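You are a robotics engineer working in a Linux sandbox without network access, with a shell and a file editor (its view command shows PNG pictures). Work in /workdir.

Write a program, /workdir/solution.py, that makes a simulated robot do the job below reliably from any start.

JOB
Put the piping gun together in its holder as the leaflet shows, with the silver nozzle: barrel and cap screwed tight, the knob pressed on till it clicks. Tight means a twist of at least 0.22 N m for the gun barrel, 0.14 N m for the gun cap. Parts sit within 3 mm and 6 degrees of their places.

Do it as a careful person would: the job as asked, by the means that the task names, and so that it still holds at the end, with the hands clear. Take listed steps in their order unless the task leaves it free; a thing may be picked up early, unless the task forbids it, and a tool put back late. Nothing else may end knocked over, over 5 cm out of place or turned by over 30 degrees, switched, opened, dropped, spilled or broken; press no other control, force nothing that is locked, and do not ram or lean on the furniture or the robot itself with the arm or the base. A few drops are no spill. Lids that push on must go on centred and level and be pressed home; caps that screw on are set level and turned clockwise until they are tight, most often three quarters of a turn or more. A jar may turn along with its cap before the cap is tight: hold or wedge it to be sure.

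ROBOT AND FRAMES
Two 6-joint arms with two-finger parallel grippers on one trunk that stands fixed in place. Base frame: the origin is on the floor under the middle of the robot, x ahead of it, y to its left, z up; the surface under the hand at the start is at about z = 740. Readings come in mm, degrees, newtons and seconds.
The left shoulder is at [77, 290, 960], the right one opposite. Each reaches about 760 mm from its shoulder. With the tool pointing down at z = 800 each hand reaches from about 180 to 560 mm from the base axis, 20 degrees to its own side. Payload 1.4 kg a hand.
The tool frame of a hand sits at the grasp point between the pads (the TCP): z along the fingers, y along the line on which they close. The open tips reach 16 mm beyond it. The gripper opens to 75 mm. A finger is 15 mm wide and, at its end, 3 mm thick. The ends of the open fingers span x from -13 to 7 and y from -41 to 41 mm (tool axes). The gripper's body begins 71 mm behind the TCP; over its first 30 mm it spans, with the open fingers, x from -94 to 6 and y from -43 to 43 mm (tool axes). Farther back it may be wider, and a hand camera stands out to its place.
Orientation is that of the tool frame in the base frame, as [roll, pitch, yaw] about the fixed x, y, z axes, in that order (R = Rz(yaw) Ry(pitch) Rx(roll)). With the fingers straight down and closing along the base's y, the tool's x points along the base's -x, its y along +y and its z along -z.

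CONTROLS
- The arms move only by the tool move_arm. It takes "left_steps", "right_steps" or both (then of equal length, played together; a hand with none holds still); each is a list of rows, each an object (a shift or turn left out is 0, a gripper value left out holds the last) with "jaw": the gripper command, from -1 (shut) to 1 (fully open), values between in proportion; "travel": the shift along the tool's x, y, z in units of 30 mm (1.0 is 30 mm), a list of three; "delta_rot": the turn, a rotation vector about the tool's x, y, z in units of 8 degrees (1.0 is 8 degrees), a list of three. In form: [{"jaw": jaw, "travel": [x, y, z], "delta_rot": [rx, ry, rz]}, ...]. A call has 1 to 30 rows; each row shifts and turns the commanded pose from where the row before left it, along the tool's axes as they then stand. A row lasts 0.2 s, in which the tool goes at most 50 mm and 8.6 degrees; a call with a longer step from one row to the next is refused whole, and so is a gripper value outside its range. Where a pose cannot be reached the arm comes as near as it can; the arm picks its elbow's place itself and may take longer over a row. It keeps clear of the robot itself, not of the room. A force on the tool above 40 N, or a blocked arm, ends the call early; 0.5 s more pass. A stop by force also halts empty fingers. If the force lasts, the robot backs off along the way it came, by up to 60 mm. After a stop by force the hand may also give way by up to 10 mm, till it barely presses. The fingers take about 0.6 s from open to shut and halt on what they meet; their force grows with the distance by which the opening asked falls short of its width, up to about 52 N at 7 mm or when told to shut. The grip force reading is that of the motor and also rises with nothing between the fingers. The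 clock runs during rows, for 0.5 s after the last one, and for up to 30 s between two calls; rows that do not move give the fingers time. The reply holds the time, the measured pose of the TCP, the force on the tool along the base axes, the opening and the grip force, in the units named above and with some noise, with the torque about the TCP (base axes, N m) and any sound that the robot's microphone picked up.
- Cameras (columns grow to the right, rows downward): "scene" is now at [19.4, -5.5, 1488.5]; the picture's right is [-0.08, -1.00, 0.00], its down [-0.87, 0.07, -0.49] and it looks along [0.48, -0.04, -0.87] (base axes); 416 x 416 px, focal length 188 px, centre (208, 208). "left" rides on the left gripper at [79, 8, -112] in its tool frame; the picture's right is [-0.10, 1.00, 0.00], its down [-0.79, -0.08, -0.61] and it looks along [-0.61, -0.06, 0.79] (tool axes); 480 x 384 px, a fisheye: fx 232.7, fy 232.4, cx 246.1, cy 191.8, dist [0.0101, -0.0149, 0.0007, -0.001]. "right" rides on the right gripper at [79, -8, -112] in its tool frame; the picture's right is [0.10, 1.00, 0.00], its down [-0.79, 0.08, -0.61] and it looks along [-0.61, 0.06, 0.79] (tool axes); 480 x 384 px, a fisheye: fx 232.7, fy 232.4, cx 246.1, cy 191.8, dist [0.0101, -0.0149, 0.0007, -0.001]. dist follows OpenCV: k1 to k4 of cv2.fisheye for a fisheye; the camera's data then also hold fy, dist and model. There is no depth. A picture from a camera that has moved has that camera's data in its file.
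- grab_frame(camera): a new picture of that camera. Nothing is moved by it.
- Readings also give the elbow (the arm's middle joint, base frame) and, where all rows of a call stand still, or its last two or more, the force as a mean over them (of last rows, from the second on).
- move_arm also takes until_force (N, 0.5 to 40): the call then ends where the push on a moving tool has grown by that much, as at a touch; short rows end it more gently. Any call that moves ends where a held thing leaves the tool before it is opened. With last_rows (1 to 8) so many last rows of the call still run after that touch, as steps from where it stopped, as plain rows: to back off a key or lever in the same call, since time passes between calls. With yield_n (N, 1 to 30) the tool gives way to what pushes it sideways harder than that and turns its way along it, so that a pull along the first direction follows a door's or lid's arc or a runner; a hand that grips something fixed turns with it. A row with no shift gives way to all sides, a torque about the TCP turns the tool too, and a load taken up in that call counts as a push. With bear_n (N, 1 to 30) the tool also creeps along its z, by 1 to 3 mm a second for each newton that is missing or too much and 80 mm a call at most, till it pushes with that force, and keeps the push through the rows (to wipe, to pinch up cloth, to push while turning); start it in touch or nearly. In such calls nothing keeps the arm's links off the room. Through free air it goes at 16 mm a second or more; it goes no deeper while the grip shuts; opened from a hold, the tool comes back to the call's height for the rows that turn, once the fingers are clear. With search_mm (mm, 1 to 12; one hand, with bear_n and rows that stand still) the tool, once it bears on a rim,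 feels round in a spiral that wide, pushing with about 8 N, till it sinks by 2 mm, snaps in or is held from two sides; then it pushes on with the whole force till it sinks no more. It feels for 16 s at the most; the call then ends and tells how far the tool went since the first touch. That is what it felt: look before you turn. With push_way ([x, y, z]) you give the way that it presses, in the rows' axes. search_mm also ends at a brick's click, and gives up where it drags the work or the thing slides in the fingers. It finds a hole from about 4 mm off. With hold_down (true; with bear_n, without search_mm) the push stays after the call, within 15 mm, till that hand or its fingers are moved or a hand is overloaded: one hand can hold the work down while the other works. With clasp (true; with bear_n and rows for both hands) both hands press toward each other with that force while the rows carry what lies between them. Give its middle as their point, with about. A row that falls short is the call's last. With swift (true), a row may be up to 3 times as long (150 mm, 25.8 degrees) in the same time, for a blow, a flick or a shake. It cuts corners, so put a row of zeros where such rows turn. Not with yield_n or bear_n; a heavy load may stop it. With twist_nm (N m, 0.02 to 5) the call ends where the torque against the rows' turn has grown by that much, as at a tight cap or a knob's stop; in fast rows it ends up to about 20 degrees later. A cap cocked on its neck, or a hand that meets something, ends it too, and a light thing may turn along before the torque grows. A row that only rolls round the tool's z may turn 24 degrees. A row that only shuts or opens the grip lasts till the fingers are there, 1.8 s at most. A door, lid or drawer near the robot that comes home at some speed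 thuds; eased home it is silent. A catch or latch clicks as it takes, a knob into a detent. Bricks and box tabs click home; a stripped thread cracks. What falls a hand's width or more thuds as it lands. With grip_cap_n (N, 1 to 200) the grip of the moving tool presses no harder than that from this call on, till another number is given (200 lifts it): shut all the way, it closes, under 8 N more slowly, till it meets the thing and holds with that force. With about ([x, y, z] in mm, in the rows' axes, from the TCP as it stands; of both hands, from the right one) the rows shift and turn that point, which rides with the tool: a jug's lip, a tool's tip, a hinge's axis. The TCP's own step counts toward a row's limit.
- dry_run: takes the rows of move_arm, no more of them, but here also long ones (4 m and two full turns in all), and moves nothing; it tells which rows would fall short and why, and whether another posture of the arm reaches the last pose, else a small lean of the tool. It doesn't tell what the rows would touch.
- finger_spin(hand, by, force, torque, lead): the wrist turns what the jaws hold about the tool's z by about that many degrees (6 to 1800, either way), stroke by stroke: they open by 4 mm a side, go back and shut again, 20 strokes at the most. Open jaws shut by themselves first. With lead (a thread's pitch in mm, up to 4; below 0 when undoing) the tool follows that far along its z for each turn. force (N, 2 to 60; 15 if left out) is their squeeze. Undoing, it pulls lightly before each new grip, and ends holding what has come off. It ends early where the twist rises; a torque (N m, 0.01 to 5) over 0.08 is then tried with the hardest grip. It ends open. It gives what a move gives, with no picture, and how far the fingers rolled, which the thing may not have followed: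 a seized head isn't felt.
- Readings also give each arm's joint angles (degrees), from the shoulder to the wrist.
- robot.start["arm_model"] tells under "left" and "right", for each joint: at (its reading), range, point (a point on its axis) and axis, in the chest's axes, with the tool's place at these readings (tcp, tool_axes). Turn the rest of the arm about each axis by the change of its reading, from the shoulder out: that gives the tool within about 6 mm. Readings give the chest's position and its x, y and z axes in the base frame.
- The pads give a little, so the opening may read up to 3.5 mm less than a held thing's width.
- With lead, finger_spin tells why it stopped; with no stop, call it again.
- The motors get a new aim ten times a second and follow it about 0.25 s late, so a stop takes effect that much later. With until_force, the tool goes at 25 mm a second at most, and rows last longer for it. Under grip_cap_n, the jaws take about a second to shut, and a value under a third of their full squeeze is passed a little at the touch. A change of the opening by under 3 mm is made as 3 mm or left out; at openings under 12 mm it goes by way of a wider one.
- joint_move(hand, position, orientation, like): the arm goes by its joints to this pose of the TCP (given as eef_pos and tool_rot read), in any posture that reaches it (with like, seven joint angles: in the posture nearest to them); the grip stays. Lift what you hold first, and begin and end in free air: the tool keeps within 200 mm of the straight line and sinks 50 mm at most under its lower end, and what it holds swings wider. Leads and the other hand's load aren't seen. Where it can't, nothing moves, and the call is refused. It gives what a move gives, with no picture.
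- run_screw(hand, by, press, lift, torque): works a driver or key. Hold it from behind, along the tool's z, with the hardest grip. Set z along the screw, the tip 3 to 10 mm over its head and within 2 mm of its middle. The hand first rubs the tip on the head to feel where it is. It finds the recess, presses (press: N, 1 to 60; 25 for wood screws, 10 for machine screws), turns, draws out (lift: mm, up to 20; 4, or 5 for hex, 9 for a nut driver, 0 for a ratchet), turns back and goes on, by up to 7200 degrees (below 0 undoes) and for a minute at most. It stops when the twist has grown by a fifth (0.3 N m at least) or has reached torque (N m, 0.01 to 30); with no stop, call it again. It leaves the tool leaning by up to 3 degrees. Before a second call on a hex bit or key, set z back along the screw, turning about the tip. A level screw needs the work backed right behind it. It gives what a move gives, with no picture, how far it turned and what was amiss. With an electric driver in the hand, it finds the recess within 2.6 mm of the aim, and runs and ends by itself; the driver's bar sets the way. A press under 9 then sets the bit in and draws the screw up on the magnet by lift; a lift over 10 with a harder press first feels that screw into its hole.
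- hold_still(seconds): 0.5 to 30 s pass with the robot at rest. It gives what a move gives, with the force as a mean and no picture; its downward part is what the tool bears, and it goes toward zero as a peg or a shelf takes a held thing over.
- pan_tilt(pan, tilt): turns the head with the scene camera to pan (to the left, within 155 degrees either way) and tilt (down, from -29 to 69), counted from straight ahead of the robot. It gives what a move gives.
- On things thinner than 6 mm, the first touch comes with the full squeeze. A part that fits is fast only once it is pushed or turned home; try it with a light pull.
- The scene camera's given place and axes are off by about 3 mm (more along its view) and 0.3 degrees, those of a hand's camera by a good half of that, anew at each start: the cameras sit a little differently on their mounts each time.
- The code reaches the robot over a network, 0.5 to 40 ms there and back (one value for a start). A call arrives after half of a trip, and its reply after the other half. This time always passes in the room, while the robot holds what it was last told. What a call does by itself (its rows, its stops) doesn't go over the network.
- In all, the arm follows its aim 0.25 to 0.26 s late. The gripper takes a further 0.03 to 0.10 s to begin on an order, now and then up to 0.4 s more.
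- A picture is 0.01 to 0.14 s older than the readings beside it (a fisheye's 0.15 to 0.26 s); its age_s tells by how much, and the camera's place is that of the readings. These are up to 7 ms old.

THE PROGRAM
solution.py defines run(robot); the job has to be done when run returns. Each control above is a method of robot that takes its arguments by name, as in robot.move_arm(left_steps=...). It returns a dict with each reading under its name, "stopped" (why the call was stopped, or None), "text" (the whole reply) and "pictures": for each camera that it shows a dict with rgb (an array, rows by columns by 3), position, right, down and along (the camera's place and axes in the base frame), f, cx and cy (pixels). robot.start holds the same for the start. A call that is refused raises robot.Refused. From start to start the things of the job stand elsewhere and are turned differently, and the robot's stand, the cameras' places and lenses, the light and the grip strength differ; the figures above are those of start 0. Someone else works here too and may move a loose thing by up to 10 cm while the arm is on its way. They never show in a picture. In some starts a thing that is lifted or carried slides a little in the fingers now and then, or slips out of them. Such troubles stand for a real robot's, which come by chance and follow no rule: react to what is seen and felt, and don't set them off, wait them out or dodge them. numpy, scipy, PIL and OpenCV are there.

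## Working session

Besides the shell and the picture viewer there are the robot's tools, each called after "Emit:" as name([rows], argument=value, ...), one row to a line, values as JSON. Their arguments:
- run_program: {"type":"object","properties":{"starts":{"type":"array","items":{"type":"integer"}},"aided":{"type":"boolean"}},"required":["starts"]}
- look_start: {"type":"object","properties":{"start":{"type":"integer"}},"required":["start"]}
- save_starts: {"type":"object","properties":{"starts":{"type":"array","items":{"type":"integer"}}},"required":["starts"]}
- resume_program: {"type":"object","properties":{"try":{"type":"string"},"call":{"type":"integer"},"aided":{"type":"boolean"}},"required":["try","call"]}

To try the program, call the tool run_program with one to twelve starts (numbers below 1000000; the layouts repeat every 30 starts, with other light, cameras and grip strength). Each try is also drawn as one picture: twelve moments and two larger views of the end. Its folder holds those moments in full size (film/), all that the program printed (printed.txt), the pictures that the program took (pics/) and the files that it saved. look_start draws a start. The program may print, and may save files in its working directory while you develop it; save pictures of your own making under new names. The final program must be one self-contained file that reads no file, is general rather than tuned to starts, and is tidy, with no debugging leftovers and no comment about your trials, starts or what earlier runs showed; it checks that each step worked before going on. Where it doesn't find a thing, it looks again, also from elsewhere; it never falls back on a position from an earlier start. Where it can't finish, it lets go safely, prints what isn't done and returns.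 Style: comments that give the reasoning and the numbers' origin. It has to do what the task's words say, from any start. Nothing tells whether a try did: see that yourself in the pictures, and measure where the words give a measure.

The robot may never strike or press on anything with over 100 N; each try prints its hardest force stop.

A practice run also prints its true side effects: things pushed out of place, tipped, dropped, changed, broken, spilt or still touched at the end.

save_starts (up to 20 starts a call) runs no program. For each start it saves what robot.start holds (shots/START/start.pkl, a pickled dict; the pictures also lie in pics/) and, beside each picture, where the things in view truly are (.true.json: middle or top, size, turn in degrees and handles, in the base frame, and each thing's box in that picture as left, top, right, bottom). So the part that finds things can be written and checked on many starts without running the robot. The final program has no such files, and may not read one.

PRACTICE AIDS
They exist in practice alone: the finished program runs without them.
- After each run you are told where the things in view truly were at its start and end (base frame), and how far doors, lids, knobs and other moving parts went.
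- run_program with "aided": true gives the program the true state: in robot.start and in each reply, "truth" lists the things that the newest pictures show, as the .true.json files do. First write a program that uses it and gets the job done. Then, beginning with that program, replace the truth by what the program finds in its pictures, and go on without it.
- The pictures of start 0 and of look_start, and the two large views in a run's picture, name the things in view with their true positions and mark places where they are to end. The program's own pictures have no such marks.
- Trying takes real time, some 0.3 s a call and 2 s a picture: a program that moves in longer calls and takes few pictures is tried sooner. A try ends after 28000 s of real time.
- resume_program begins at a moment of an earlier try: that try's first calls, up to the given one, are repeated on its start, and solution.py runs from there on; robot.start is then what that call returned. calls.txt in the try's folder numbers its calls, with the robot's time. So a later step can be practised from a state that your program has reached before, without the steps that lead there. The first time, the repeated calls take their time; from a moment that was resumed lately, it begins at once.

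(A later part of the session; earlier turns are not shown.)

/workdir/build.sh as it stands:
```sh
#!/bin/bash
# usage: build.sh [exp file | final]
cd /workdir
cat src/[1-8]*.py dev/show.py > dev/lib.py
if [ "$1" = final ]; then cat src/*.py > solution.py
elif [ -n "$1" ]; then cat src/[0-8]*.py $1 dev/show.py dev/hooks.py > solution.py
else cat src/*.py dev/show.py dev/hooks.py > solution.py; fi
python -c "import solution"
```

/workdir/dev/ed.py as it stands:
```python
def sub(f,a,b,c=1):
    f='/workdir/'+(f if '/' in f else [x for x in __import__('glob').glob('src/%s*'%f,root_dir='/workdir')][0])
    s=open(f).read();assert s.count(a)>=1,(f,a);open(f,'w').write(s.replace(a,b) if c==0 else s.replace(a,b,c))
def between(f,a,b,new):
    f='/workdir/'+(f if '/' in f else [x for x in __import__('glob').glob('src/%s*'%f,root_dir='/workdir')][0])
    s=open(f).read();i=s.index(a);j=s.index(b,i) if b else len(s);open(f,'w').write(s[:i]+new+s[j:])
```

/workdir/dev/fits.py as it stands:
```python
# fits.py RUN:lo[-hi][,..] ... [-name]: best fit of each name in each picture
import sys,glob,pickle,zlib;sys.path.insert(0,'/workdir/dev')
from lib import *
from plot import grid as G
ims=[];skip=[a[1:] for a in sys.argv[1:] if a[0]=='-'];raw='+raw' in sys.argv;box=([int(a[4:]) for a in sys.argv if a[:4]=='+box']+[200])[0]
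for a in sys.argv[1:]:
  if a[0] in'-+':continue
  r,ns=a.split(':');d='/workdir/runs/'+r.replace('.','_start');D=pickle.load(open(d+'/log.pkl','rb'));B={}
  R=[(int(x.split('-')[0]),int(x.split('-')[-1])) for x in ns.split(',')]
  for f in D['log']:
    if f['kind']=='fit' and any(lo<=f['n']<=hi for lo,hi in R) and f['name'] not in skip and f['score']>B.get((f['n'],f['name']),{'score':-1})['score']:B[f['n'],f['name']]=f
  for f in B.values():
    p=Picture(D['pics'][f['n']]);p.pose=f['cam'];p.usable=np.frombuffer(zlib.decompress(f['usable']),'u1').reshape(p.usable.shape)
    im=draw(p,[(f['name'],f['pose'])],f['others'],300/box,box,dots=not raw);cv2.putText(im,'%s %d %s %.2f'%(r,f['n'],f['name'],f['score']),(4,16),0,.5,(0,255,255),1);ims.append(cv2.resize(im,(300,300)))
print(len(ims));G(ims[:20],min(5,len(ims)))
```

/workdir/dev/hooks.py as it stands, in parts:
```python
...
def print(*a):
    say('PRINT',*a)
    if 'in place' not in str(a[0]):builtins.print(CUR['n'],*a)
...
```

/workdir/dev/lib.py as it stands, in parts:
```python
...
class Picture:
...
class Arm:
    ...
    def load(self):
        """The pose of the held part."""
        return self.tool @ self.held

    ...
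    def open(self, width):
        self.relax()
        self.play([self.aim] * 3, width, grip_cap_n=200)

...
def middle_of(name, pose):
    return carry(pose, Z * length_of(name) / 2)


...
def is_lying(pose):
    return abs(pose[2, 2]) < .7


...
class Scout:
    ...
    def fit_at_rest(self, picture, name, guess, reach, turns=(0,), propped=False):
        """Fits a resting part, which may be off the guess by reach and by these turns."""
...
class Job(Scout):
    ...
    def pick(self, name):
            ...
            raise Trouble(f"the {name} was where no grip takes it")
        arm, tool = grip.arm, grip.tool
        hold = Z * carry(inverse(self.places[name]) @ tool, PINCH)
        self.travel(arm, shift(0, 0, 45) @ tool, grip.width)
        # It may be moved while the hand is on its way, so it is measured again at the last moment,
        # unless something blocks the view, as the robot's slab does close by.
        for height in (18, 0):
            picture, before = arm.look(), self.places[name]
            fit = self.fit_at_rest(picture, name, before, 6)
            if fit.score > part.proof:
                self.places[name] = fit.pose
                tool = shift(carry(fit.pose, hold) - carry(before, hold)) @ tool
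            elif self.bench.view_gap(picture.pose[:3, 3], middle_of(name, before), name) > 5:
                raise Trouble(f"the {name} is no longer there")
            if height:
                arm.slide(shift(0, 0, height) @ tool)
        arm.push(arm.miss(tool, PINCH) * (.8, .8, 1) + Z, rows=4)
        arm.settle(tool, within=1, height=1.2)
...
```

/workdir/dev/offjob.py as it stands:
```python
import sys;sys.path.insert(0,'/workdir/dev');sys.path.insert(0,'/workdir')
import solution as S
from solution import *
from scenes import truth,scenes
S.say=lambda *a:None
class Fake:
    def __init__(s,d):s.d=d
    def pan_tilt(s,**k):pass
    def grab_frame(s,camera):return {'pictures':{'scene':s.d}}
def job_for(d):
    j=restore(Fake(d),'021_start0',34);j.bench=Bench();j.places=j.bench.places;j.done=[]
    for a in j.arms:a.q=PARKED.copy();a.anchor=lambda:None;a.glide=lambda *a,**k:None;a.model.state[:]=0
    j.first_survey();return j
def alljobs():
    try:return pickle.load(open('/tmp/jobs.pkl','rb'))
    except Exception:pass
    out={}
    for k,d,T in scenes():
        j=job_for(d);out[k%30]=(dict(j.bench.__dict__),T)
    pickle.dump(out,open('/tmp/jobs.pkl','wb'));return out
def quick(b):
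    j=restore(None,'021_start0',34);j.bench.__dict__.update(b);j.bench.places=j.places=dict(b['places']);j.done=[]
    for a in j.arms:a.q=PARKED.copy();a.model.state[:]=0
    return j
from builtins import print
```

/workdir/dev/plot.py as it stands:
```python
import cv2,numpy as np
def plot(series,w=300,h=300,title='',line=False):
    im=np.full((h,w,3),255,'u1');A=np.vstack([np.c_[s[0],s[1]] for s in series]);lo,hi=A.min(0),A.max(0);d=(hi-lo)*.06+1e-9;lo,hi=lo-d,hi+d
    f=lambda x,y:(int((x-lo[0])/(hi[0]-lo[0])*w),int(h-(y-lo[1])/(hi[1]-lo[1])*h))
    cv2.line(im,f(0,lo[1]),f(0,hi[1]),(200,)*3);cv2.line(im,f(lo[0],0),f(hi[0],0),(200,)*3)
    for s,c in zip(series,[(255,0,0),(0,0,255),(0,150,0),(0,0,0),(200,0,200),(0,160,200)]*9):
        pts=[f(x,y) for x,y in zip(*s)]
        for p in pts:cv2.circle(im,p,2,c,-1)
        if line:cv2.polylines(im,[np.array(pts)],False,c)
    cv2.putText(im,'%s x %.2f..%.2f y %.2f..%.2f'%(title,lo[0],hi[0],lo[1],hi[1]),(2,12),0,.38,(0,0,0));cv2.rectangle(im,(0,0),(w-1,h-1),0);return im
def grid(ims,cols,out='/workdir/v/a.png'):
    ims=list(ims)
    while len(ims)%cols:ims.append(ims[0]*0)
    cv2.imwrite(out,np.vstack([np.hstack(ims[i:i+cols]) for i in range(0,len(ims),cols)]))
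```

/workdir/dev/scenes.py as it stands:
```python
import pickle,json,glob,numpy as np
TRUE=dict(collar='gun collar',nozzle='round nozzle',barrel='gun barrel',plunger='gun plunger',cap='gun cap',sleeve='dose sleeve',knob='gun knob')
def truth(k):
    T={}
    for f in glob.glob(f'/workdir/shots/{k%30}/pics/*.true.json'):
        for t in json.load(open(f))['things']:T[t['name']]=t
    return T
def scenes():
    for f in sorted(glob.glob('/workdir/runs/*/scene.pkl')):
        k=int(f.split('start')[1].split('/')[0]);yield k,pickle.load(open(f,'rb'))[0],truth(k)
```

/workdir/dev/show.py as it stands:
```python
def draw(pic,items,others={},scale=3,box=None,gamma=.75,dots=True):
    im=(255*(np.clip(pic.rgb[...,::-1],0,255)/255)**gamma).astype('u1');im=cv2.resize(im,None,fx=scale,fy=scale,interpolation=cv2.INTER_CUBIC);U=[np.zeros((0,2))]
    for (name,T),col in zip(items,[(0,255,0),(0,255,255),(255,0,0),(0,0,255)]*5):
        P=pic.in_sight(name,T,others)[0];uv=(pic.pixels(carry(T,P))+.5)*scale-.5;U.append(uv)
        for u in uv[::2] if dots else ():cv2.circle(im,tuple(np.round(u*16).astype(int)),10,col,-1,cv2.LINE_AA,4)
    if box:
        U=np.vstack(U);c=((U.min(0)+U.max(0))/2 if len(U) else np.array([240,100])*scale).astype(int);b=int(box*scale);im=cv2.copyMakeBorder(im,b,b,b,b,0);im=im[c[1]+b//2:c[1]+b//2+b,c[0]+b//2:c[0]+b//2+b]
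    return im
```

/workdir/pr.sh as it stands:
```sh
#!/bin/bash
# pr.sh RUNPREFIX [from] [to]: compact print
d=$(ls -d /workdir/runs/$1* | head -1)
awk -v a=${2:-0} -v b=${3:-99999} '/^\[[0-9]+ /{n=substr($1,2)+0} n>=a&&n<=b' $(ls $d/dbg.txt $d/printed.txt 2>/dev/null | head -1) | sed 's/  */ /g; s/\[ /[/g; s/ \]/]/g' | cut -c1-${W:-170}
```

Emit:
resume_program(try="045_start310", call=107, aided=true)

```text
start 310: the program ran to its end; ended at 248 s after 50 calls; force stops 0; side effects: none; picture: runs/046_start310/film.png
truly, at the start (base frame, mm): gun collar middle [302.0, -204.0, 752.0], turned -85.0 degrees; round nozzle middle [264.0, 28.0, 757.0], turned 122.0 degrees; gun plunger middle [350.0, -108.0, 807.0], turned -93.0 degrees; dose sleeve middle [500.0, -108.0, 751.0], turned -106.0 degrees; gun barrel middle [535.0, 138.0, 760.0], turned 64.0 degrees; gun cap middle [593.0, 16.0, 749.0], turned 126.0 degrees; gun knob middle [568.0, -193.0, 752.0], turned 169.0 degrees; mill crank middle [340.0, 440.0, 749.0], turned 0.0 degrees; thumb nut middle [330.0, 525.0, 748.0], turned -90.0 degrees; long shaft roller middle [453.0, 482.0, 770.0], turned 16.0 degrees; thumb nut middle [330.0, 585.0, 748.0], turned -90.0 degrees; roller rest middle [495.0, 505.0, 747.0], turned -90.0 degrees; short shaft roller middle [537.0, 505.0, 770.0], turned 1.0 degrees; nozzle block middle [425.0, 140.0, 750.0], turned -90.0 degrees; star nozzle middle [425.0, 104.0, 762.0], turned -90.0 degrees
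truly, at the end (base frame, mm): gun collar middle [435.0, -49.0, 802.0], turned -90.0 degrees; round nozzle middle [436.0, -49.0, 778.0], turned -95.0 degrees; gun plunger middle [350.0, -108.0, 807.0], turned -93.0 degrees; dose sleeve middle [500.0, -108.0, 751.0], turned -106.0 degrees; gun barrel middle [535.0, 138.0, 760.0], turned 64.0 degrees; gun cap middle [593.0, 16.0, 749.0], turned 126.0 degrees; gun knob middle [568.0, -193.0, 752.0], turned 169.0 degrees; thumb nut middle [330.0, 525.0, 748.0], turned -90.0 degrees; thumb nut middle [330.0, 585.0, 748.0], turned -90.0 degrees; mill crank middle [340.0, 440.0, 749.0], turned 0.0 degrees; long shaft roller middle [453.0, 482.0, 770.0], turned 16.0 degrees; roller rest middle [495.0, 505.0, 747.0], turned -90.0 degrees; short shaft roller middle [537.0, 505.0, 770.0], turned 1.0 degrees
```

```bash
cd /workdir && python dev/fits.py 045.309:138-168 -holder >/dev/null && cp v/a.png v/b.png;  python dev/fits.py 045.309:138-168 -holder +raw >/dev/null; python -c "
import cv2,numpy as np
a=cv2.imread('v/a.png');b=cv2.imread('v/b.png');cv2.imwrite('v/a.png',np.vstack([a,b]))"; W=170 ./pr.sh 045_start309 269 330 | grep -v "SNAP\|> find\|> survey\|< add\|> recover\|> add\|< pick\| \. \|fit holder\|around" | head -30
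```

```text
[269 388] sink barrel left gap 4.09 away 0.27 side 1.48 pitch 59 Fz 6.80
[269 388] > rub 2.50
[271 393] sink barrel left gap inf away -5.57 side 1.05 pitch 58 Fz 1.50
[276 397] fit barrel 0.61 d [-6.86 -3.72 -2.41 -1.25 2.76 0.01] mid [437.4 51.2 859.4] tilt 0.2 [432.0, 52.0, 861.0] yaw 136.0 tilt 3
[276 397] fit barrel 0.61 d [-6.88 -3.73 -2.41 -1.27 2.77 0.01] mid [437.4 51.2 859.4] tilt 0.2 [432.0, 52.0, 861.0] yaw 136.0 tilt 3
[276 397] load barrel moved [-0.1 -0. 0.8 0. -1.6 -0.1] 
[279 399] fit barrel 0.61 d [-6.95 -3.85 -2.39 -1.33 2.8 0.01] mid [436.5 51.8 858.6] tilt 0.9 [431.0, 53.0, 861.0] yaw 136.0 tilt 2
[279 399] fit barrel 0.61 d [-6.95 -3.85 -2.4 -1.32 2.79 0.01] mid [436.5 51.8 858.6] tilt 1.0 [431.0, 53.0, 861.0] yaw 136.0 tilt 2
[279 399] load barrel moved [-0. 0. 0.1 -0. -0. 0.] 
[293 409] sink barrel left gap 4.46 away -0.14 side 1.84 pitch 58 Fz 5.90
[293 409] > rub 2.50
[295 414] sink barrel left gap inf away -7.81 side 0.03 pitch 56 Fz 1.30
[300 418] fit barrel 0.63 d [-9.31 -5.28 -2.46 -2.14 3.94 0.02] mid [436.1 52.9 859.5] tilt 0.2 [430.0, 54.0, 862.0] yaw 135.0 tilt 3
[300 418] fit barrel 0.63 d [-9.33 -5.31 -2.46 -2.17 3.95 0.02] mid [436.1 52.9 859.5] tilt 0.2 [430.0, 54.0, 862.0] yaw 135.0 tilt 3
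[300 418] load barrel moved [-0.2 -0.1 0.9 -0.1 -1.4 0.1] 
[303 420] fit barrel 0.63 d [-9.28 -5.29 -2.48 -2.15 3.88 0.02] mid [435.8 52.8 859.9] tilt 1.0 [430.0, 54.0, 862.0] yaw 135.0 tilt 2
[303 420] fit barrel 0.62 d [-9.29 -5.29 -2.48 -2.15 3.89 0.02] mid [435.8 52.8 859.9] tilt 1.0 [430.0, 54.0, 862.0] yaw 135.0 tilt 2
[303 420] load barrel moved [-0. -0. 0. -0. 0.1 0.] 
[317 430] sink barrel left gap -3.04 away -0.68 side 1.37 pitch 56 Fz 4.30
[317 430] > let_go left
[320 434] > confirm barrel 68 left
[322 435] fit barrel 0.54 d [-0.76 -0.23 -0.92 1.61 2.41 0.] mid [440.6 48.1 846.] tilt 2.9 [435.0, 50.0, 849.0] yaw 135.0 tilt 0
[322 435] < confirm True
[322 435] > fasten barrel
[327 442] > stroke left barrel 180.00 15 18 0.12
[329 447] twist 0.02 Mz 0.09 yaw 132.4 lag 0.8 [1.9 1.5 130.2] [-0.9, 0.8, 1.2] 39.20 15.30
[330 448] twist -0.02 Mz 0.09 yaw 117.1 lag 0.6 [1.7 1.7 129.8] [-2.6, 0.8, 4.0] 39.20 15.60
```

View /workdir/v/a.png

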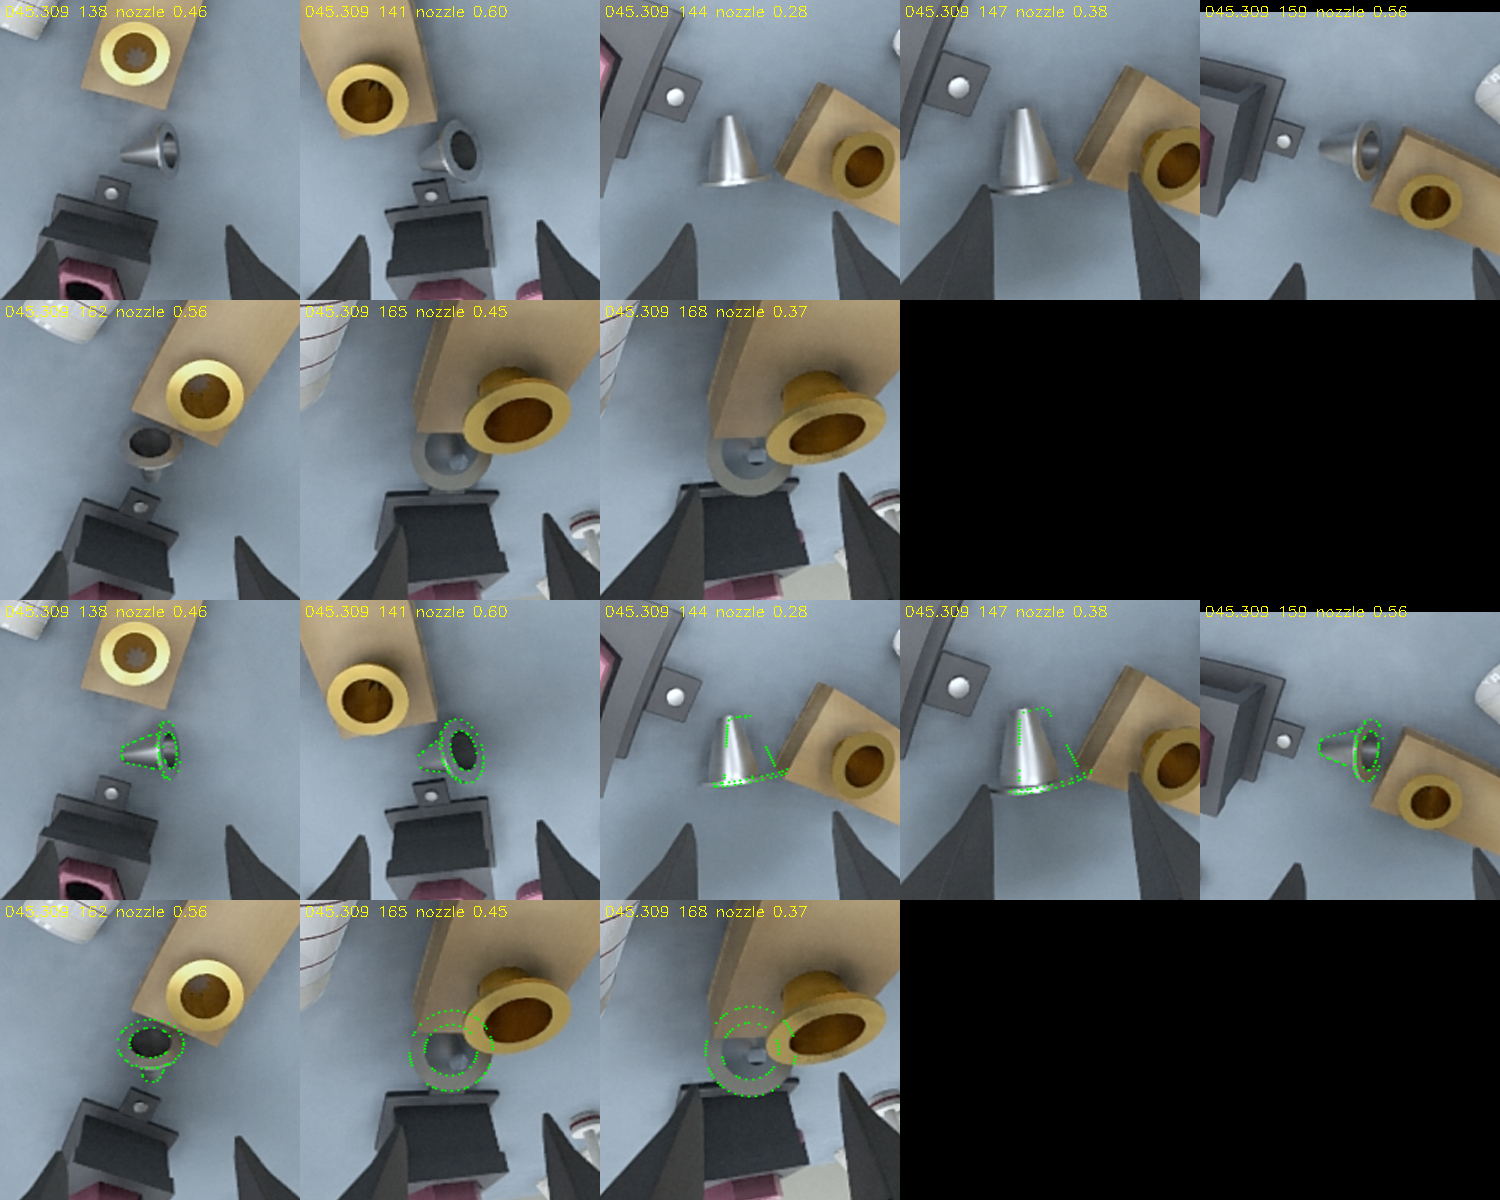

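```bash
cd /workdir/dev && python - <<'E'
from offjob import *
import glob
j=quick(list(alljobs().values())[0][0])
def pic(d,e):
    p=Picture(d['pics'][e['n']]);p.pose=e['cam'];p.usable=np.frombuffer(zlib.decompress(e['usable']),np.uint8).reshape(p.usable.shape).copy();return p
n=0
for f in sorted(glob.glob('../runs/04[0-6]_*/log.pkl')+glob.glob('../runs/035_*/log.pkl')):
    d=pickle.load(open(f,'rb'));last=None
    for e in d['log']:
        if e['kind']=='fit' and e['name'] in e['others'] and e['name']=='nozzle' and is_lying(e['others']['nozzle']) and abs(e['doubt'][2,2]-25)>-1 and not any(x['kind']=='rec' and x['n']==e['n'] for x in d['log']) and e['pose'][2,3]<770 and e['n']!=last:
            last=e['n'];j.places=dict(e['others']);p=pic(d,e);b=j.places['nozzle']
            tr=[x for x in (d['pics'][e['n']]['truth'] or {}).get('things',[]) if x['name']=='round nozzle'] if isinstance(d['pics'][e['n']]['truth'],dict) else [x for x in d['pics'][e['n']]['truth'] or [] if x['name']=='round nozzle']
            r=[j.fit_at_rest(p,'nozzle',b,k) for k in (0,6)]
            print(f[8:20],e['n'],*['%.2f %s'%(x.score,(middle_of('nozzle',x.pose)-middle_of('nozzle',b)).round(1)) for x in r])
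E
```

```text
035_start217 159 1.03 [-0.2  1.4 -0.8] 1.02 [-0.1  1.4 -0.8]
035_start217 162 0.91 [ 0.7  0.3 -0.3] 0.91 [ 0.7  0.3 -0.3]
035_start234 248 0.13 [ 2.1 -0.5 -0. ] 0.20 [-1.4 -2.6 -0. ]
035_start234 371 0.40 [-0.6  1.4  0.3] 0.44 [-0.9  4.5  0.8]
035_start234 374 0.54 [-1.3  3.9  1.2] 0.53 [-1.3  4.   1.2]
035_start239 172 0.28 [-1.4  0.8 -0. ] 0.43 [-1.2  1.7  0.2]
035_start239 175 0.72 [0.4 0.3 0.1] 0.72 [0.4 0.3 0.1]
040_start239 240 0.48 [ 1.  -0.1  0. ] 0.48 [ 1.  -0.1  0. ]
040_start239 243 0.34 [ 0.  -0.3 -0.1] 0.34 [ 0.  -0.3 -0.1]
045_start309 144 0.57 [-1. -0.  0.] 0.41 [-4.9  6.6  0.1]
045_start309 147 0.50 [0.1 0.  0. ] 0.58 [ 0.5  0.3 -0.5]
045_start309 165 0.67 [ 0.1 -1.2 -0.3] 0.67 [ 0.1 -1.2 -0.3]
045_start309 168 0.56 [ 0.3  0.5 -0.7] 0.56 [ 0.3  0.5 -0.7]
045_start310 119 0.29 [-0.6  1.5 -0.2] 0.29 [-0.8  0.1  0. ]
045_start310 122 0.00 [-0.  0.  0.] 0.00 [ 2. -2.  0.]
045_start310 138 0.35 [-0.8 -1.  -0.1] 0.36 [-0.9 -1.   0. ]
045_start310 141 0.00 [-0.  0.  0.] 0.00 [-2.  4.  0.]
045_start310 156 0.22 [-0.5  1.2 -0. ] 0.22 [-0.5  1.2 -0. ]
045_start310 175 0.07 [-0.8  0.  -0. ] 0.03 [ 0.2 -6.1  0. ]
045_start310 191 0.02 [ 1.3 -0.5  0.1] 0.10 [6.3 4.9 0. ]
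045_start310 206 0.33 [-1.2  0.2 -0.2] 0.35 [-1.3  0.1 -0.1]
045_start310 209 0.00 [0. 0. 0.] 0.00 [-4. -4.  0.]
045_start310 224 0.08 [1.  0.9 0.1] 0.08 [ 1.2  1.2 -0. ]
045_start310 240 0.17 [-0.   0.3  0. ] 0.16 [-0.1  1.6 -0. ]
045_start310 255 0.33 [-0.4  0.9 -0.1] 0.32 [-0.5  0.9  0. ]
045_start310 258 0.00 [0. 0. 0.] 0.00 [-6. -6.  0.]
046_start310 119 0.37 [-1.  -0.7 -0. ] 0.37 [-1.  -0.7 -0. ]
046_start310 122 0.00 [-0. -0.  0.] 0.00 [ 6.  4. -0.]
```

```bash
cd /workdir && PYTHONPATH=dev python - <<'E'
from ed import *
sub('80','''            fit = self.fit_at_rest(picture, name, before, 6)
''','''            fits = [self.fit_at_rest(picture, name, before, reach) for reach in (0, 6)]
            fit = max(fits, key=lambda fit: fit.score)
''')
E
awk 'length>108 {print FILENAME": "FNR": "length}' src/*.py; ./build.sh
```

```text
(no output)
```

Emit:
run_program(starts=[312,313,314,315,316,317,318,319,320,321,322,323], aided=true)

```text
start 312: the program ran to its end; ended at 845 s after 651 calls; force stops 0; side effects: none; picture: runs/047_start312/film.png
truly, at the start (base frame, mm): gun collar middle [298.0, 280.0, 752.0], turned -179.0 degrees; round nozzle middle [523.0, 332.0, 757.0], turned 36.0 degrees; gun plunger middle [315.0, -278.0, 807.0], turned -164.0 degrees; dose sleeve middle [484.0, -53.0, 751.0], turned -48.0 degrees; gun barrel middle [302.0, 60.0, 760.0], turned 152.0 degrees; gun cap middle [564.0, 89.0, 749.0], turned 85.0 degrees; gun knob middle [384.0, -219.0, 752.0], turned 55.0 degrees; mill crank middle [340.0, 540.0, 749.0], turned 0.0 degrees; thumb nut middle [330.0, 625.0, 748.0], turned -90.0 degrees; long shaft roller middle [453.0, 582.0, 770.0], turned 16.0 degrees; thumb nut middle [330.0,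 685.0, 748.0], turned -90.0 degrees; nozzle block middle [425.0, 240.0, 750.0], turned -90.0 degrees; star nozzle middle [425.0, 204.0, 762.0], turned -90.0 degrees; roller rest middle [495.0, 605.0, 747.0], turned -90.0 degrees; short shaft roller middle [537.0, 605.0, 770.0], turned 1.0 degrees
truly, at the end (base frame, mm): gun collar middle [435.0, 50.0, 802.0], turned -152.0 degrees; dose sleeve middle [435.0, 50.0, 902.0], turned -27.0 degrees; gun barrel middle [435.0, 50.0, 840.0], turned -159.0 degrees; gun cap middle [435.0, 50.0, 882.0], turned 64.0 degrees; gun knob middle [434.0, 50.0, 935.0], turned 94.0 degrees; mill crank middle [340.0, 540.0, 749.0], turned 0.0 degrees; thumb nut middle [330.0, 625.0, 748.0], turned -90.0 degrees; thumb nut middle [330.0, 685.0, 748.0], turned -90.0 degrees; long shaft roller middle [453.0, 582.0, 770.0], turned 16.0 degrees; roller rest middle [495.0, 605.0, 747.0], turned -90.0 degrees; short shaft roller middle [537.0, 605.0, 770.0], turned 1.0 degrees; nozzle block middle [425.0, 240.0, 750.0], turned -90.0 degrees; star nozzle middle [425.0, 204.0, 762.0], turned -90.0 degrees
651 The piping gun is put together.

start 313: the program ran to its end; ended at 846 s after 667 calls; force stops 0; side effects: none; picture: runs/047_start313/film.png
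truly, at the start (base frame, mm): gun collar middle [344.0, 32.0, 752.0], turned -52.0 degrees; round nozzle middle [398.0, -136.0, 757.0], turned 73.0 degrees; gun plunger middle [562.0, -162.0, 807.0], turned 94.0 degrees; dose sleeve middle [357.0, -320.0, 751.0], turned -156.0 degrees; gun barrel middle [606.0, -42.0, 760.0], turned 115.0 degrees; gun cap middle [361.0, -225.0, 749.0], turned -83.0 degrees; gun knob middle [514.0, -367.0, 752.0], turned -158.0 degrees; star nozzle middle [475.0, 54.0, 762.0], turned -90.0 degrees; nozzle block middle [475.0, 90.0, 750.0], turned -90.0 degrees; mill crank middle [390.0, 390.0, 749.0], turned 0.0 degrees
truly, at the end (base frame, mm): gun collar middle [485.0, -100.0, 802.0], turned -92.0 degrees; round nozzle middle [484.0, -100.0, 778.0], turned 80.0 degrees; gun plunger middle [485.0, -101.0, 865.0], turned 105.0 degrees; dose sleeve middle [485.0, -100.0, 902.0], turned -127.0 degrees; gun barrel middle [485.0, -100.0, 840.0], turned -119.0 degrees; gun cap middle [485.0, -100.0, 882.0], turned -66.0 degrees; gun knob middle [485.0, -101.0, 935.0], turned -116.0 degrees; thumb nut middle [380.0, 535.0, 748.0], turned -90.0 degrees; thumb nut middle [380.0, 475.0, 748.0], turned -90.0 degrees; mill crank middle [390.0, 390.0, 749.0], turned 0.0 degrees; long shaft roller middle [503.0, 432.0, 770.0], turned 16.0 degrees; roller rest middle [545.0, 455.0, 747.0], turned -90.0 degrees; short shaft roller middle [587.0, 455.0, 770.0], turned 1.0 degrees; flour drawer middle [415.0, 820.0, 761.0], turned -90.0 degrees
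667 The piping gun is put together.

start 314: the program ran to its end; ended at 925 s after 709 calls; force stops 0; side effects: none; picture: runs/047_start314/film.png
truly, at the start (base frame, mm): gun collar middle [530.0, 132.0, 752.0], turned 42.0 degrees; round nozzle middle [282.0, 131.0, 757.0], turned -57.0 degrees; gun plunger middle [435.0, -183.0, 807.0], turned 116.0 degrees; dose sleeve middle [386.0, -16.0, 751.0], turned 99.0 degrees; gun barrel middle [260.0, 242.0, 760.0], turned 146.0 degrees; gun cap middle [518.0, 5.0, 749.0], turned 81.0 degrees; gun knob middle [310.0, -145.0, 752.0], turned -140.0 degrees; star nozzle middle [425.0, 254.0, 762.0], turned -90.0 degrees; nozzle block middle [425.0, 290.0, 750.0], turned -90.0 degrees
truly, at the end (base frame, mm): gun collar middle [435.0, 100.0, 802.0], turned 28.0 degrees; dose sleeve middle [435.0, 100.0, 902.0], turned 122.0 degrees; gun barrel middle [435.0, 100.0, 840.0], turned -158.0 degrees; gun cap middle [435.0, 100.0, 882.0], turned 67.0 degrees; gun knob middle [434.0, 100.0, 935.0], turned -104.0 degrees; mill crank middle [340.0, 590.0, 749.0], turned 0.0 degrees; thumb nut middle [330.0, 675.0, 748.0], turned -90.0 degrees; long shaft roller middle [453.0, 632.0, 770.0], turned 16.0 degrees; thumb nut middle [330.0, 735.0, 748.0], turned -90.0 degrees; nozzle block middle [425.0, 290.0, 750.0], turned -90.0 degrees; star nozzle middle [425.0, 254.0, 762.0], turned -90.0 degrees; roller rest middle [495.0, 655.0, 747.0], turned -90.0 degrees; short shaft roller middle [537.0, 655.0, 770.0], turned 1.0 degrees
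171 Trouble: the barrel has to be taken anew.
709 The piping gun is put together.

start 315: the program ran to its end; ended at 876 s after 665 calls; force stops 0; side effects: none; picture: runs/047_start315/film.png
truly, at the start (base frame, mm): gun collar middle [551.0, 130.0, 752.0], turned -82.0 degrees; round nozzle middle [265.0, 169.0, 757.0], turned 120.0 degrees; gun plunger middle [310.0, -233.0, 807.0], turned 127.0 degrees; dose sleeve middle [406.0, -80.0, 751.0], turned -153.0 degrees; gun barrel middle [302.0, 1.0, 760.0], turned 103.0 degrees; gun cap middle [420.0, -167.0, 749.0], turned -13.0 degrees; gun knob middle [574.0, 49.0, 752.0], turned -155.0 degrees; star nozzle middle [425.0, 154.0, 762.0], turned -90.0 degrees; nozzle block middle [425.0, 190.0, 750.0], turned -90.0 degrees
truly, at the end (base frame, mm): gun collar middle [435.0, 0.0, 802.0], turned -152.0 degrees; dose sleeve middle [435.0, 0.0, 902.0], turned -173.0 degrees; gun barrel middle [435.0, 0.0, 840.0], turned -144.0 degrees; gun cap middle [435.0, 0.0, 882.0], turned 4.0 degrees; gun knob middle [435.0, 1.0, 935.0], turned -175.0 degrees; thumb nut middle [330.0, 575.0, 748.0], turned -90.0 degrees; mill crank middle [340.0, 490.0, 749.0], turned 0.0 degrees; thumb nut middle [330.0, 635.0, 748.0], turned -90.0 degrees; long shaft roller middle [453.0, 532.0, 770.0], turned 16.0 degrees; roller rest middle [495.0, 555.0, 747.0], turned -90.0 degrees; short shaft roller middle [537.0, 555.0, 770.0], turned 1.0 degrees
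665 The piping gun is put together.

start 316: the program ran to its end; ended at 860 s after 676 calls; force stops 0; side effects: none; picture: runs/047_start316/film.png
truly, at the start (base frame, mm): gun collar middle [571.0, 221.0, 752.0], turned -131.0 degrees; round nozzle middle [382.0, 175.0, 757.0], turned -63.0 degrees; gun plunger middle [663.0, 114.0, 807.0], turned 175.0 degrees; dose sleeve middle [461.0, -185.0, 751.0], turned -73.0 degrees; gun barrel middle [599.0, 382.0, 760.0], turned -143.0 degrees; gun cap middle [516.0, -58.0, 749.0], turned 26.0 degrees; gun knob middle [300.0, -84.0, 752.0], turned -160.0 degrees; star nozzle middle [475.0, 254.0, 762.0], turned -90.0 degrees; nozzle block middle [475.0, 290.0, 750.0], turned -90.0 degrees; mill crank middle [390.0, 590.0, 749.0], turned 0.0 degrees
truly, at the end (base frame, mm): gun collar middle [485.0, 100.0, 802.0], turned -91.0 degrees; dose sleeve middle [486.0, 101.0, 902.0], turned -28.0 degrees; gun barrel middle [485.0, 100.0, 840.0], turned 69.0 degrees; gun cap middle [485.0, 100.0, 882.0], turned 33.0 degrees; gun knob middle [485.0, 101.0, 935.0], turned -127.0 degrees; mill crank middle [390.0, 590.0, 749.0], turned 0.0 degrees; thumb nut middle [380.0, 675.0, 748.0], turned -90.0 degrees; long shaft roller middle [503.0, 632.0, 770.0], turned 16.0 degrees; nozzle block middle [475.0, 290.0, 750.0], turned -90.0 degrees; star nozzle middle [475.0, 254.0, 762.0], turned -90.0 degrees; roller rest middle [545.0, 655.0, 747.0], turned -90.0 degrees; short shaft roller middle [587.0, 655.0, 770.0], turned 1.0 degrees
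676 The piping gun is put together.

start 317: the program ran to its end; ended at 950 s after 696 calls; force stops 0; side effects: none; picture: runs/047_start317/film.png
truly, at the start (base frame, mm): gun collar middle [304.0, -31.0, 752.0], turned -68.0 degrees; round nozzle middle [334.0, -175.0, 757.0], turned 57.0 degrees; gun plunger middle [387.0, 42.0, 807.0], turned 100.0 degrees; dose sleeve middle [644.0, -176.0, 751.0], turned -103.0 degrees; gun barrel middle [607.0, 133.0, 760.0], turned 139.0 degrees; gun cap middle [587.0, 38.0, 749.0], turned 152.0 degrees; gun knob middle [389.0, -58.0, 752.0], turned -124.0 degrees; star nozzle middle [475.0, 104.0, 762.0], turned -90.0 degrees; nozzle block middle [475.0, 140.0, 750.0], turned -90.0 degrees; mill crank middle [390.0, 440.0, 749.0], turned 0.0 degrees
truly, at the end (base frame, mm): gun collar middle [485.0, -50.0, 802.0], turned -92.0 degrees; gun plunger middle [484.0, -50.0, 865.0], turned 92.0 degrees; gun barrel middle [485.0, -50.0, 840.0], turned 58.0 degrees; gun cap middle [485.0, -50.0, 882.0], turned 111.0 degrees; gun knob middle [484.0, -50.0, 935.0], turned -132.0 degrees; mill crank middle [390.0, 440.0, 749.0], turned 0.0 degrees; long shaft roller middle [503.0, 482.0, 770.0], turned 16.0 degrees; roller rest middle [545.0, 505.0, 747.0], turned -90.0 degrees; short shaft roller middle [587.0, 505.0, 770.0], turned 1.0 degrees
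56 Trouble: the collar is no longer there.
696 The piping gun is put together.

start 318: the program ran to its end; ended at 904 s after 685 calls; force stops 0; side effects: none; picture: runs/047_start318/film.png
truly, at the start (base frame, mm): gun collar middle [234.0, 246.0, 752.0], turned -124.0 degrees; round nozzle middle [391.0, -50.0, 757.0], turned -122.0 degrees; gun plunger middle [542.0, 196.0, 807.0], turned 133.0 degrees; dose sleeve middle [428.0, -192.0, 751.0], turned -7.0 degrees; gun barrel middle [509.0, 23.0, 760.0], turned -117.0 degrees; gun cap middle [458.0, 230.0, 749.0], turned -114.0 degrees; gun knob middle [266.0, 159.0, 752.0], turned 150.0 degrees; star nozzle middle [375.0, 254.0, 762.0], turned -90.0 degrees; nozzle block middle [375.0, 290.0, 750.0], turned -90.0 degrees; mill crank middle [290.0, 590.0, 749.0], turned 0.0 degrees; leaflet middle [713.0, 109.0, 873.0], turned -91.0 degrees
truly, at the end (base frame, mm): gun collar middle [385.0, 100.0, 802.0], turned -92.0 degrees; dose sleeve middle [385.0, 100.0, 902.0], turned 32.0 degrees; gun barrel middle [385.0, 100.0, 840.0], turned 30.0 degrees; gun cap middle [385.0, 100.0, 882.0], turned -104.0 degrees; gun knob middle [384.0, 100.0, 935.0], turned -172.0 degrees; mill crank middle [290.0, 590.0, 749.0], turned 0.0 degrees; thumb nut middle [280.0, 675.0, 748.0], turned -90.0 degrees; long shaft roller middle [403.0, 632.0, 770.0], turned 16.0 degrees; thumb nut middle [280.0, 735.0, 748.0], turned -90.0 degrees; nozzle block middle [375.0, 290.0, 750.0], turned -90.0 degrees; star nozzle middle [375.0, 254.0, 762.0], turned -90.0 degrees; roller rest middle [445.0, 655.0, 747.0], turned -90.0 degrees; short shaft roller middle [487.0, 655.0, 770.0], turned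 1.0 degrees
152 Trouble: the barrel is no longer there.
685 The piping gun is put together.

start 319: the program ran to its end; ended at 863 s after 648 calls; force stops 0; side effects: none; picture: runs/047_start319/film.png
truly, at the start (base frame, mm): gun collar middle [297.0, 162.0, 752.0], turned -144.0 degrees; round nozzle middle [383.0, 240.0, 757.0], turned 153.0 degrees; gun plunger middle [462.0, -153.0, 807.0], turned -19.0 degrees; dose sleeve middle [525.0, -46.0, 751.0], turned 72.0 degrees; gun barrel middle [550.0, -161.0, 760.0], turned 129.0 degrees; gun cap middle [507.0, 48.0, 749.0], turned 98.0 degrees; gun knob middle [279.0, -114.0, 752.0], turned 17.0 degrees; star nozzle middle [425.0, 104.0, 762.0], turned -90.0 degrees; nozzle block middle [425.0, 140.0, 750.0], turned -90.0 degrees
truly, at the end (base frame, mm): gun collar middle [435.0, -50.0, 802.0], turned -152.0 degrees; gun plunger middle [435.0, -51.0, 865.0], turned 0.0 degrees; dose sleeve middle [435.0, -50.0, 902.0], turned 60.0 degrees; gun barrel middle [435.0, -50.0, 840.0], turned -144.0 degrees; gun cap middle [435.0, -50.0, 882.0], turned 108.0 degrees; gun knob middle [435.0, -51.0, 935.0], turned -4.0 degrees; thumb nut middle [330.0, 525.0, 748.0], turned -90.0 degrees; thumb nut middle [330.0, 585.0, 748.0], turned -90.0 degrees; mill crank middle [340.0, 440.0, 749.0], turned 0.0 degrees; long shaft roller middle [453.0, 482.0, 770.0], turned 16.0 degrees; roller rest middle [495.0, 505.0, 747.0], turned -90.0 degrees; short shaft roller middle [537.0, 505.0, 770.0], turned 1.0 degrees
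648 The piping gun is put together.

start 320: the program ran to its end; ended at 847 s after 659 calls; force stops 0; side effects: none; picture: runs/047_start320/film.png
truly, at the start (base frame, mm): gun collar middle [505.0, -72.0, 752.0], turned -76.0 degrees; round nozzle middle [375.0, -151.0, 757.0], turned 163.0 degrees; gun plunger middle [554.0, 8.0, 807.0], turned 157.0 degrees; dose sleeve middle [220.0, -321.0, 751.0], turned -158.0 degrees; gun barrel middle [242.0, -157.0, 760.0], turned 81.0 degrees; gun cap middle [365.0, -271.0, 749.0], turned 15.0 degrees; gun knob middle [299.0, -52.0, 752.0], turned 10.0 degrees; star nozzle middle [375.0, 104.0, 762.0], turned -90.0 degrees; nozzle block middle [375.0, 140.0, 750.0], turned -90.0 degrees
truly, at the end (base frame, mm): gun collar middle [385.0, -50.0, 802.0], turned -92.0 degrees; gun plunger middle [385.0, -50.0, 865.0], turned 134.0 degrees; dose sleeve middle [385.0, -50.0, 902.0], turned 143.0 degrees; gun barrel middle [385.0, -50.0, 840.0], turned -155.0 degrees; gun cap middle [385.0, -50.0, 882.0], turned 34.0 degrees; gun knob middle [385.0, -50.0, 935.0], turned 3.0 degrees; thumb nut middle [280.0, 525.0, 748.0], turned -90.0 degrees; thumb nut middle [280.0, 585.0, 748.0], turned -90.0 degrees; mill crank middle [290.0, 440.0, 749.0], turned 0.0 degrees; long shaft roller middle [403.0, 482.0, 770.0], turned 16.0 degrees; roller rest middle [445.0, 505.0, 747.0], turned -90.0 degrees; short shaft roller middle [487.0, 505.0, 770.0], turned 1.0 degrees
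659 The piping gun is put together.

start 321: the program ran to its end; ended at 856 s after 677 calls; force stops 0; side effects: none; picture: runs/047_start321/film.png
truly, at the start (base frame, mm): gun collar middle [622.0, 167.0, 752.0], turned 36.0 degrees; round nozzle middle [487.0, -204.0, 757.0], turned -123.0 degrees; gun plunger middle [520.0, -101.0, 807.0], turned 21.0 degrees; dose sleeve middle [402.0, -189.0, 751.0], turned -59.0 degrees; gun barrel middle [510.0, -1.0, 760.0], turned -87.0 degrees; gun cap middle [274.0, -120.0, 749.0], turned 177.0 degrees; gun knob middle [347.0, -253.0, 752.0], turned -67.0 degrees; thumb nut middle [330.0, 475.0, 748.0], turned -90.0 degrees; mill crank middle [340.0, 390.0, 749.0], turned 0.0 degrees; thumb nut middle [330.0, 535.0, 748.0], turned -90.0 degrees; long shaft roller middle [453.0, 432.0, 770.0], turned 16.0 degrees; roller rest middle [495.0, 455.0, 747.0], turned -90.0 degrees; star nozzle middle [425.0, 54.0, 762.0], turned -90.0 degrees; short shaft roller middle [537.0, 455.0, 770.0], turned 1.0 degrees; nozzle block middle [425.0, 90.0, 750.0], turned -90.0 degrees; leaflet middle [696.0, -210.0, 873.0], turned -94.0 degrees
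truly, at the end (base frame, mm): gun collar middle [435.0, -100.0, 802.0], turned -32.0 degrees; round nozzle middle [435.0, -100.0, 778.0], turned -97.0 degrees; gun plunger middle [435.0, -100.0, 865.0], turned 31.0 degrees; dose sleeve middle [435.0, -100.0, 902.0], turned -61.0 degrees; gun barrel middle [435.0, -100.0, 840.0], turned 105.0 degrees; gun cap middle [435.0, -100.0, 882.0], turned 147.0 degrees; gun knob middle [435.0, -100.0, 935.0], turned -48.0 degrees; thumb nut middle [330.0, 535.0, 748.0], turned -90.0 degrees; thumb nut middle [330.0, 475.0, 748.0], turned -90.0 degrees; mill crank middle [340.0, 390.0, 749.0], turned 0.0 degrees; long shaft roller middle [453.0, 432.0, 770.0], turned 16.0 degrees; roller rest middle [495.0, 455.0, 747.0], turned -90.0 degrees; short shaft roller middle [537.0, 455.0, 770.0], turned 1.0 degrees; flour drawer middle [365.0, 820.0, 761.0], turned -90.0 degrees
677 The piping gun is put together.

start 322: the program ran to its end; ended at 833 s after 655 calls; force stops 0; side effects: none; picture: runs/047_start322/film.png
truly, at the start (base frame, mm): gun collar middle [265.0, 150.0, 752.0], turned -64.0 degrees; round nozzle middle [270.0, 10.0, 757.0], turned 61.0 degrees; gun plunger middle [357.0, -264.0, 807.0], turned -148.0 degrees; dose sleeve middle [449.0, -205.0, 751.0], turned -29.0 degrees; gun barrel middle [490.0, -72.0, 760.0], turned -36.0 degrees; gun cap middle [346.0, -158.0, 749.0], turned -117.0 degrees; gun knob middle [302.0, -90.0, 752.0], turned 89.0 degrees; star nozzle middle [375.0, 154.0, 762.0], turned -90.0 degrees; nozzle block middle [375.0, 190.0, 750.0], turned -90.0 degrees; leaflet middle [695.0, 101.0, 873.0], turned -83.0 degrees; mill crank middle [290.0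, 490.0, 749.0], turned 0.0 degrees
truly, at the end (base frame, mm): gun collar middle [385.0, 0.0, 802.0], turned -32.0 degrees; round nozzle middle [385.0, 0.0, 778.0], turned 87.0 degrees; gun plunger middle [384.0, 0.0, 865.0], turned -119.0 degrees; gun barrel middle [385.0, 0.0, 840.0], turned -165.0 degrees; gun cap middle [385.0, 0.0, 882.0], turned -78.0 degrees; gun knob middle [384.0, 0.0, 935.0], turned 78.0 degrees; mill crank middle [290.0, 490.0, 749.0], turned 0.0 degrees; thumb nut middle [280.0, 575.0, 748.0], turned -90.0 degrees; thumb nut middle [280.0, 635.0, 748.0], turned -90.0 degrees; long shaft roller middle [403.0, 532.0, 770.0], turned 16.0 degrees; roller rest middle [445.0, 555.0, 747.0], turned -90.0 degrees; short shaft roller middle [487.0, 555.0, 770.0], turned 1.0 degrees; nozzle block middle [375.0, 190.0, 750.0], turned -90.0 degrees; star nozzle middle [375.0, 154.0, 762.0], turned -90.0 degrees
655 The piping gun is put together.

start 323: the program ran to its end; ended at 852 s after 670 calls; force stops 0; side effects: none; picture: runs/047_start323/film.png
truly, at the start (base frame, mm): gun collar middle [426.0, 278.0, 752.0], turned 133.0 degrees; round nozzle middle [552.0, 174.0, 757.0], turned 78.0 degrees; gun plunger middle [424.0, -160.0, 807.0], turned 80.0 degrees; dose sleeve middle [503.0, -123.0, 751.0], turned -47.0 degrees; gun barrel middle [481.0, -28.0, 760.0], turned -109.0 degrees; gun cap middle [242.0, -118.0, 749.0], turned -50.0 degrees; gun knob middle [397.0, -218.0, 752.0], turned -77.0 degrees; star nozzle middle [375.0, 104.0, 762.0], turned -90.0 degrees; nozzle block middle [375.0, 140.0, 750.0], turned -90.0 degrees; mill crank middle [290.0, 440.0, 749.0], turned 0.0 degrees
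truly, at the end (base frame, mm): gun collar middle [385.0, -50.0, 802.0], turned 148.0 degrees; round nozzle middle [385.0, -50.0, 778.0], turned 46.0 degrees; gun plunger middle [385.0, -50.0, 865.0], turned 98.0 degrees; dose sleeve middle [386.0, -50.0, 902.0], turned -28.0 degrees; gun barrel middle [385.0, -50.0, 840.0], turned 136.0 degrees; gun cap middle [385.0, -50.0, 882.0], turned -81.0 degrees; gun knob middle [385.0, -50.0, 935.0], turned -48.0 degrees; thumb nut middle [280.0, 525.0, 748.0], turned -90.0 degrees; thumb nut middle [280.0, 585.0, 748.0], turned -90.0 degrees; mill crank middle [290.0, 440.0, 749.0], turned 0.0 degrees; long shaft roller middle [403.0, 482.0, 770.0], turned 16.0 degrees; roller rest middle [445.0, 505.0, 747.0], turned -90.0 degrees; short shaft roller middle [487.0, 505.0, 770.0], turned 1.0 degrees; flour drawer middle [315.0, 870.0, 761.0], turned -90.0 degrees
670 The piping gun is put together.
```

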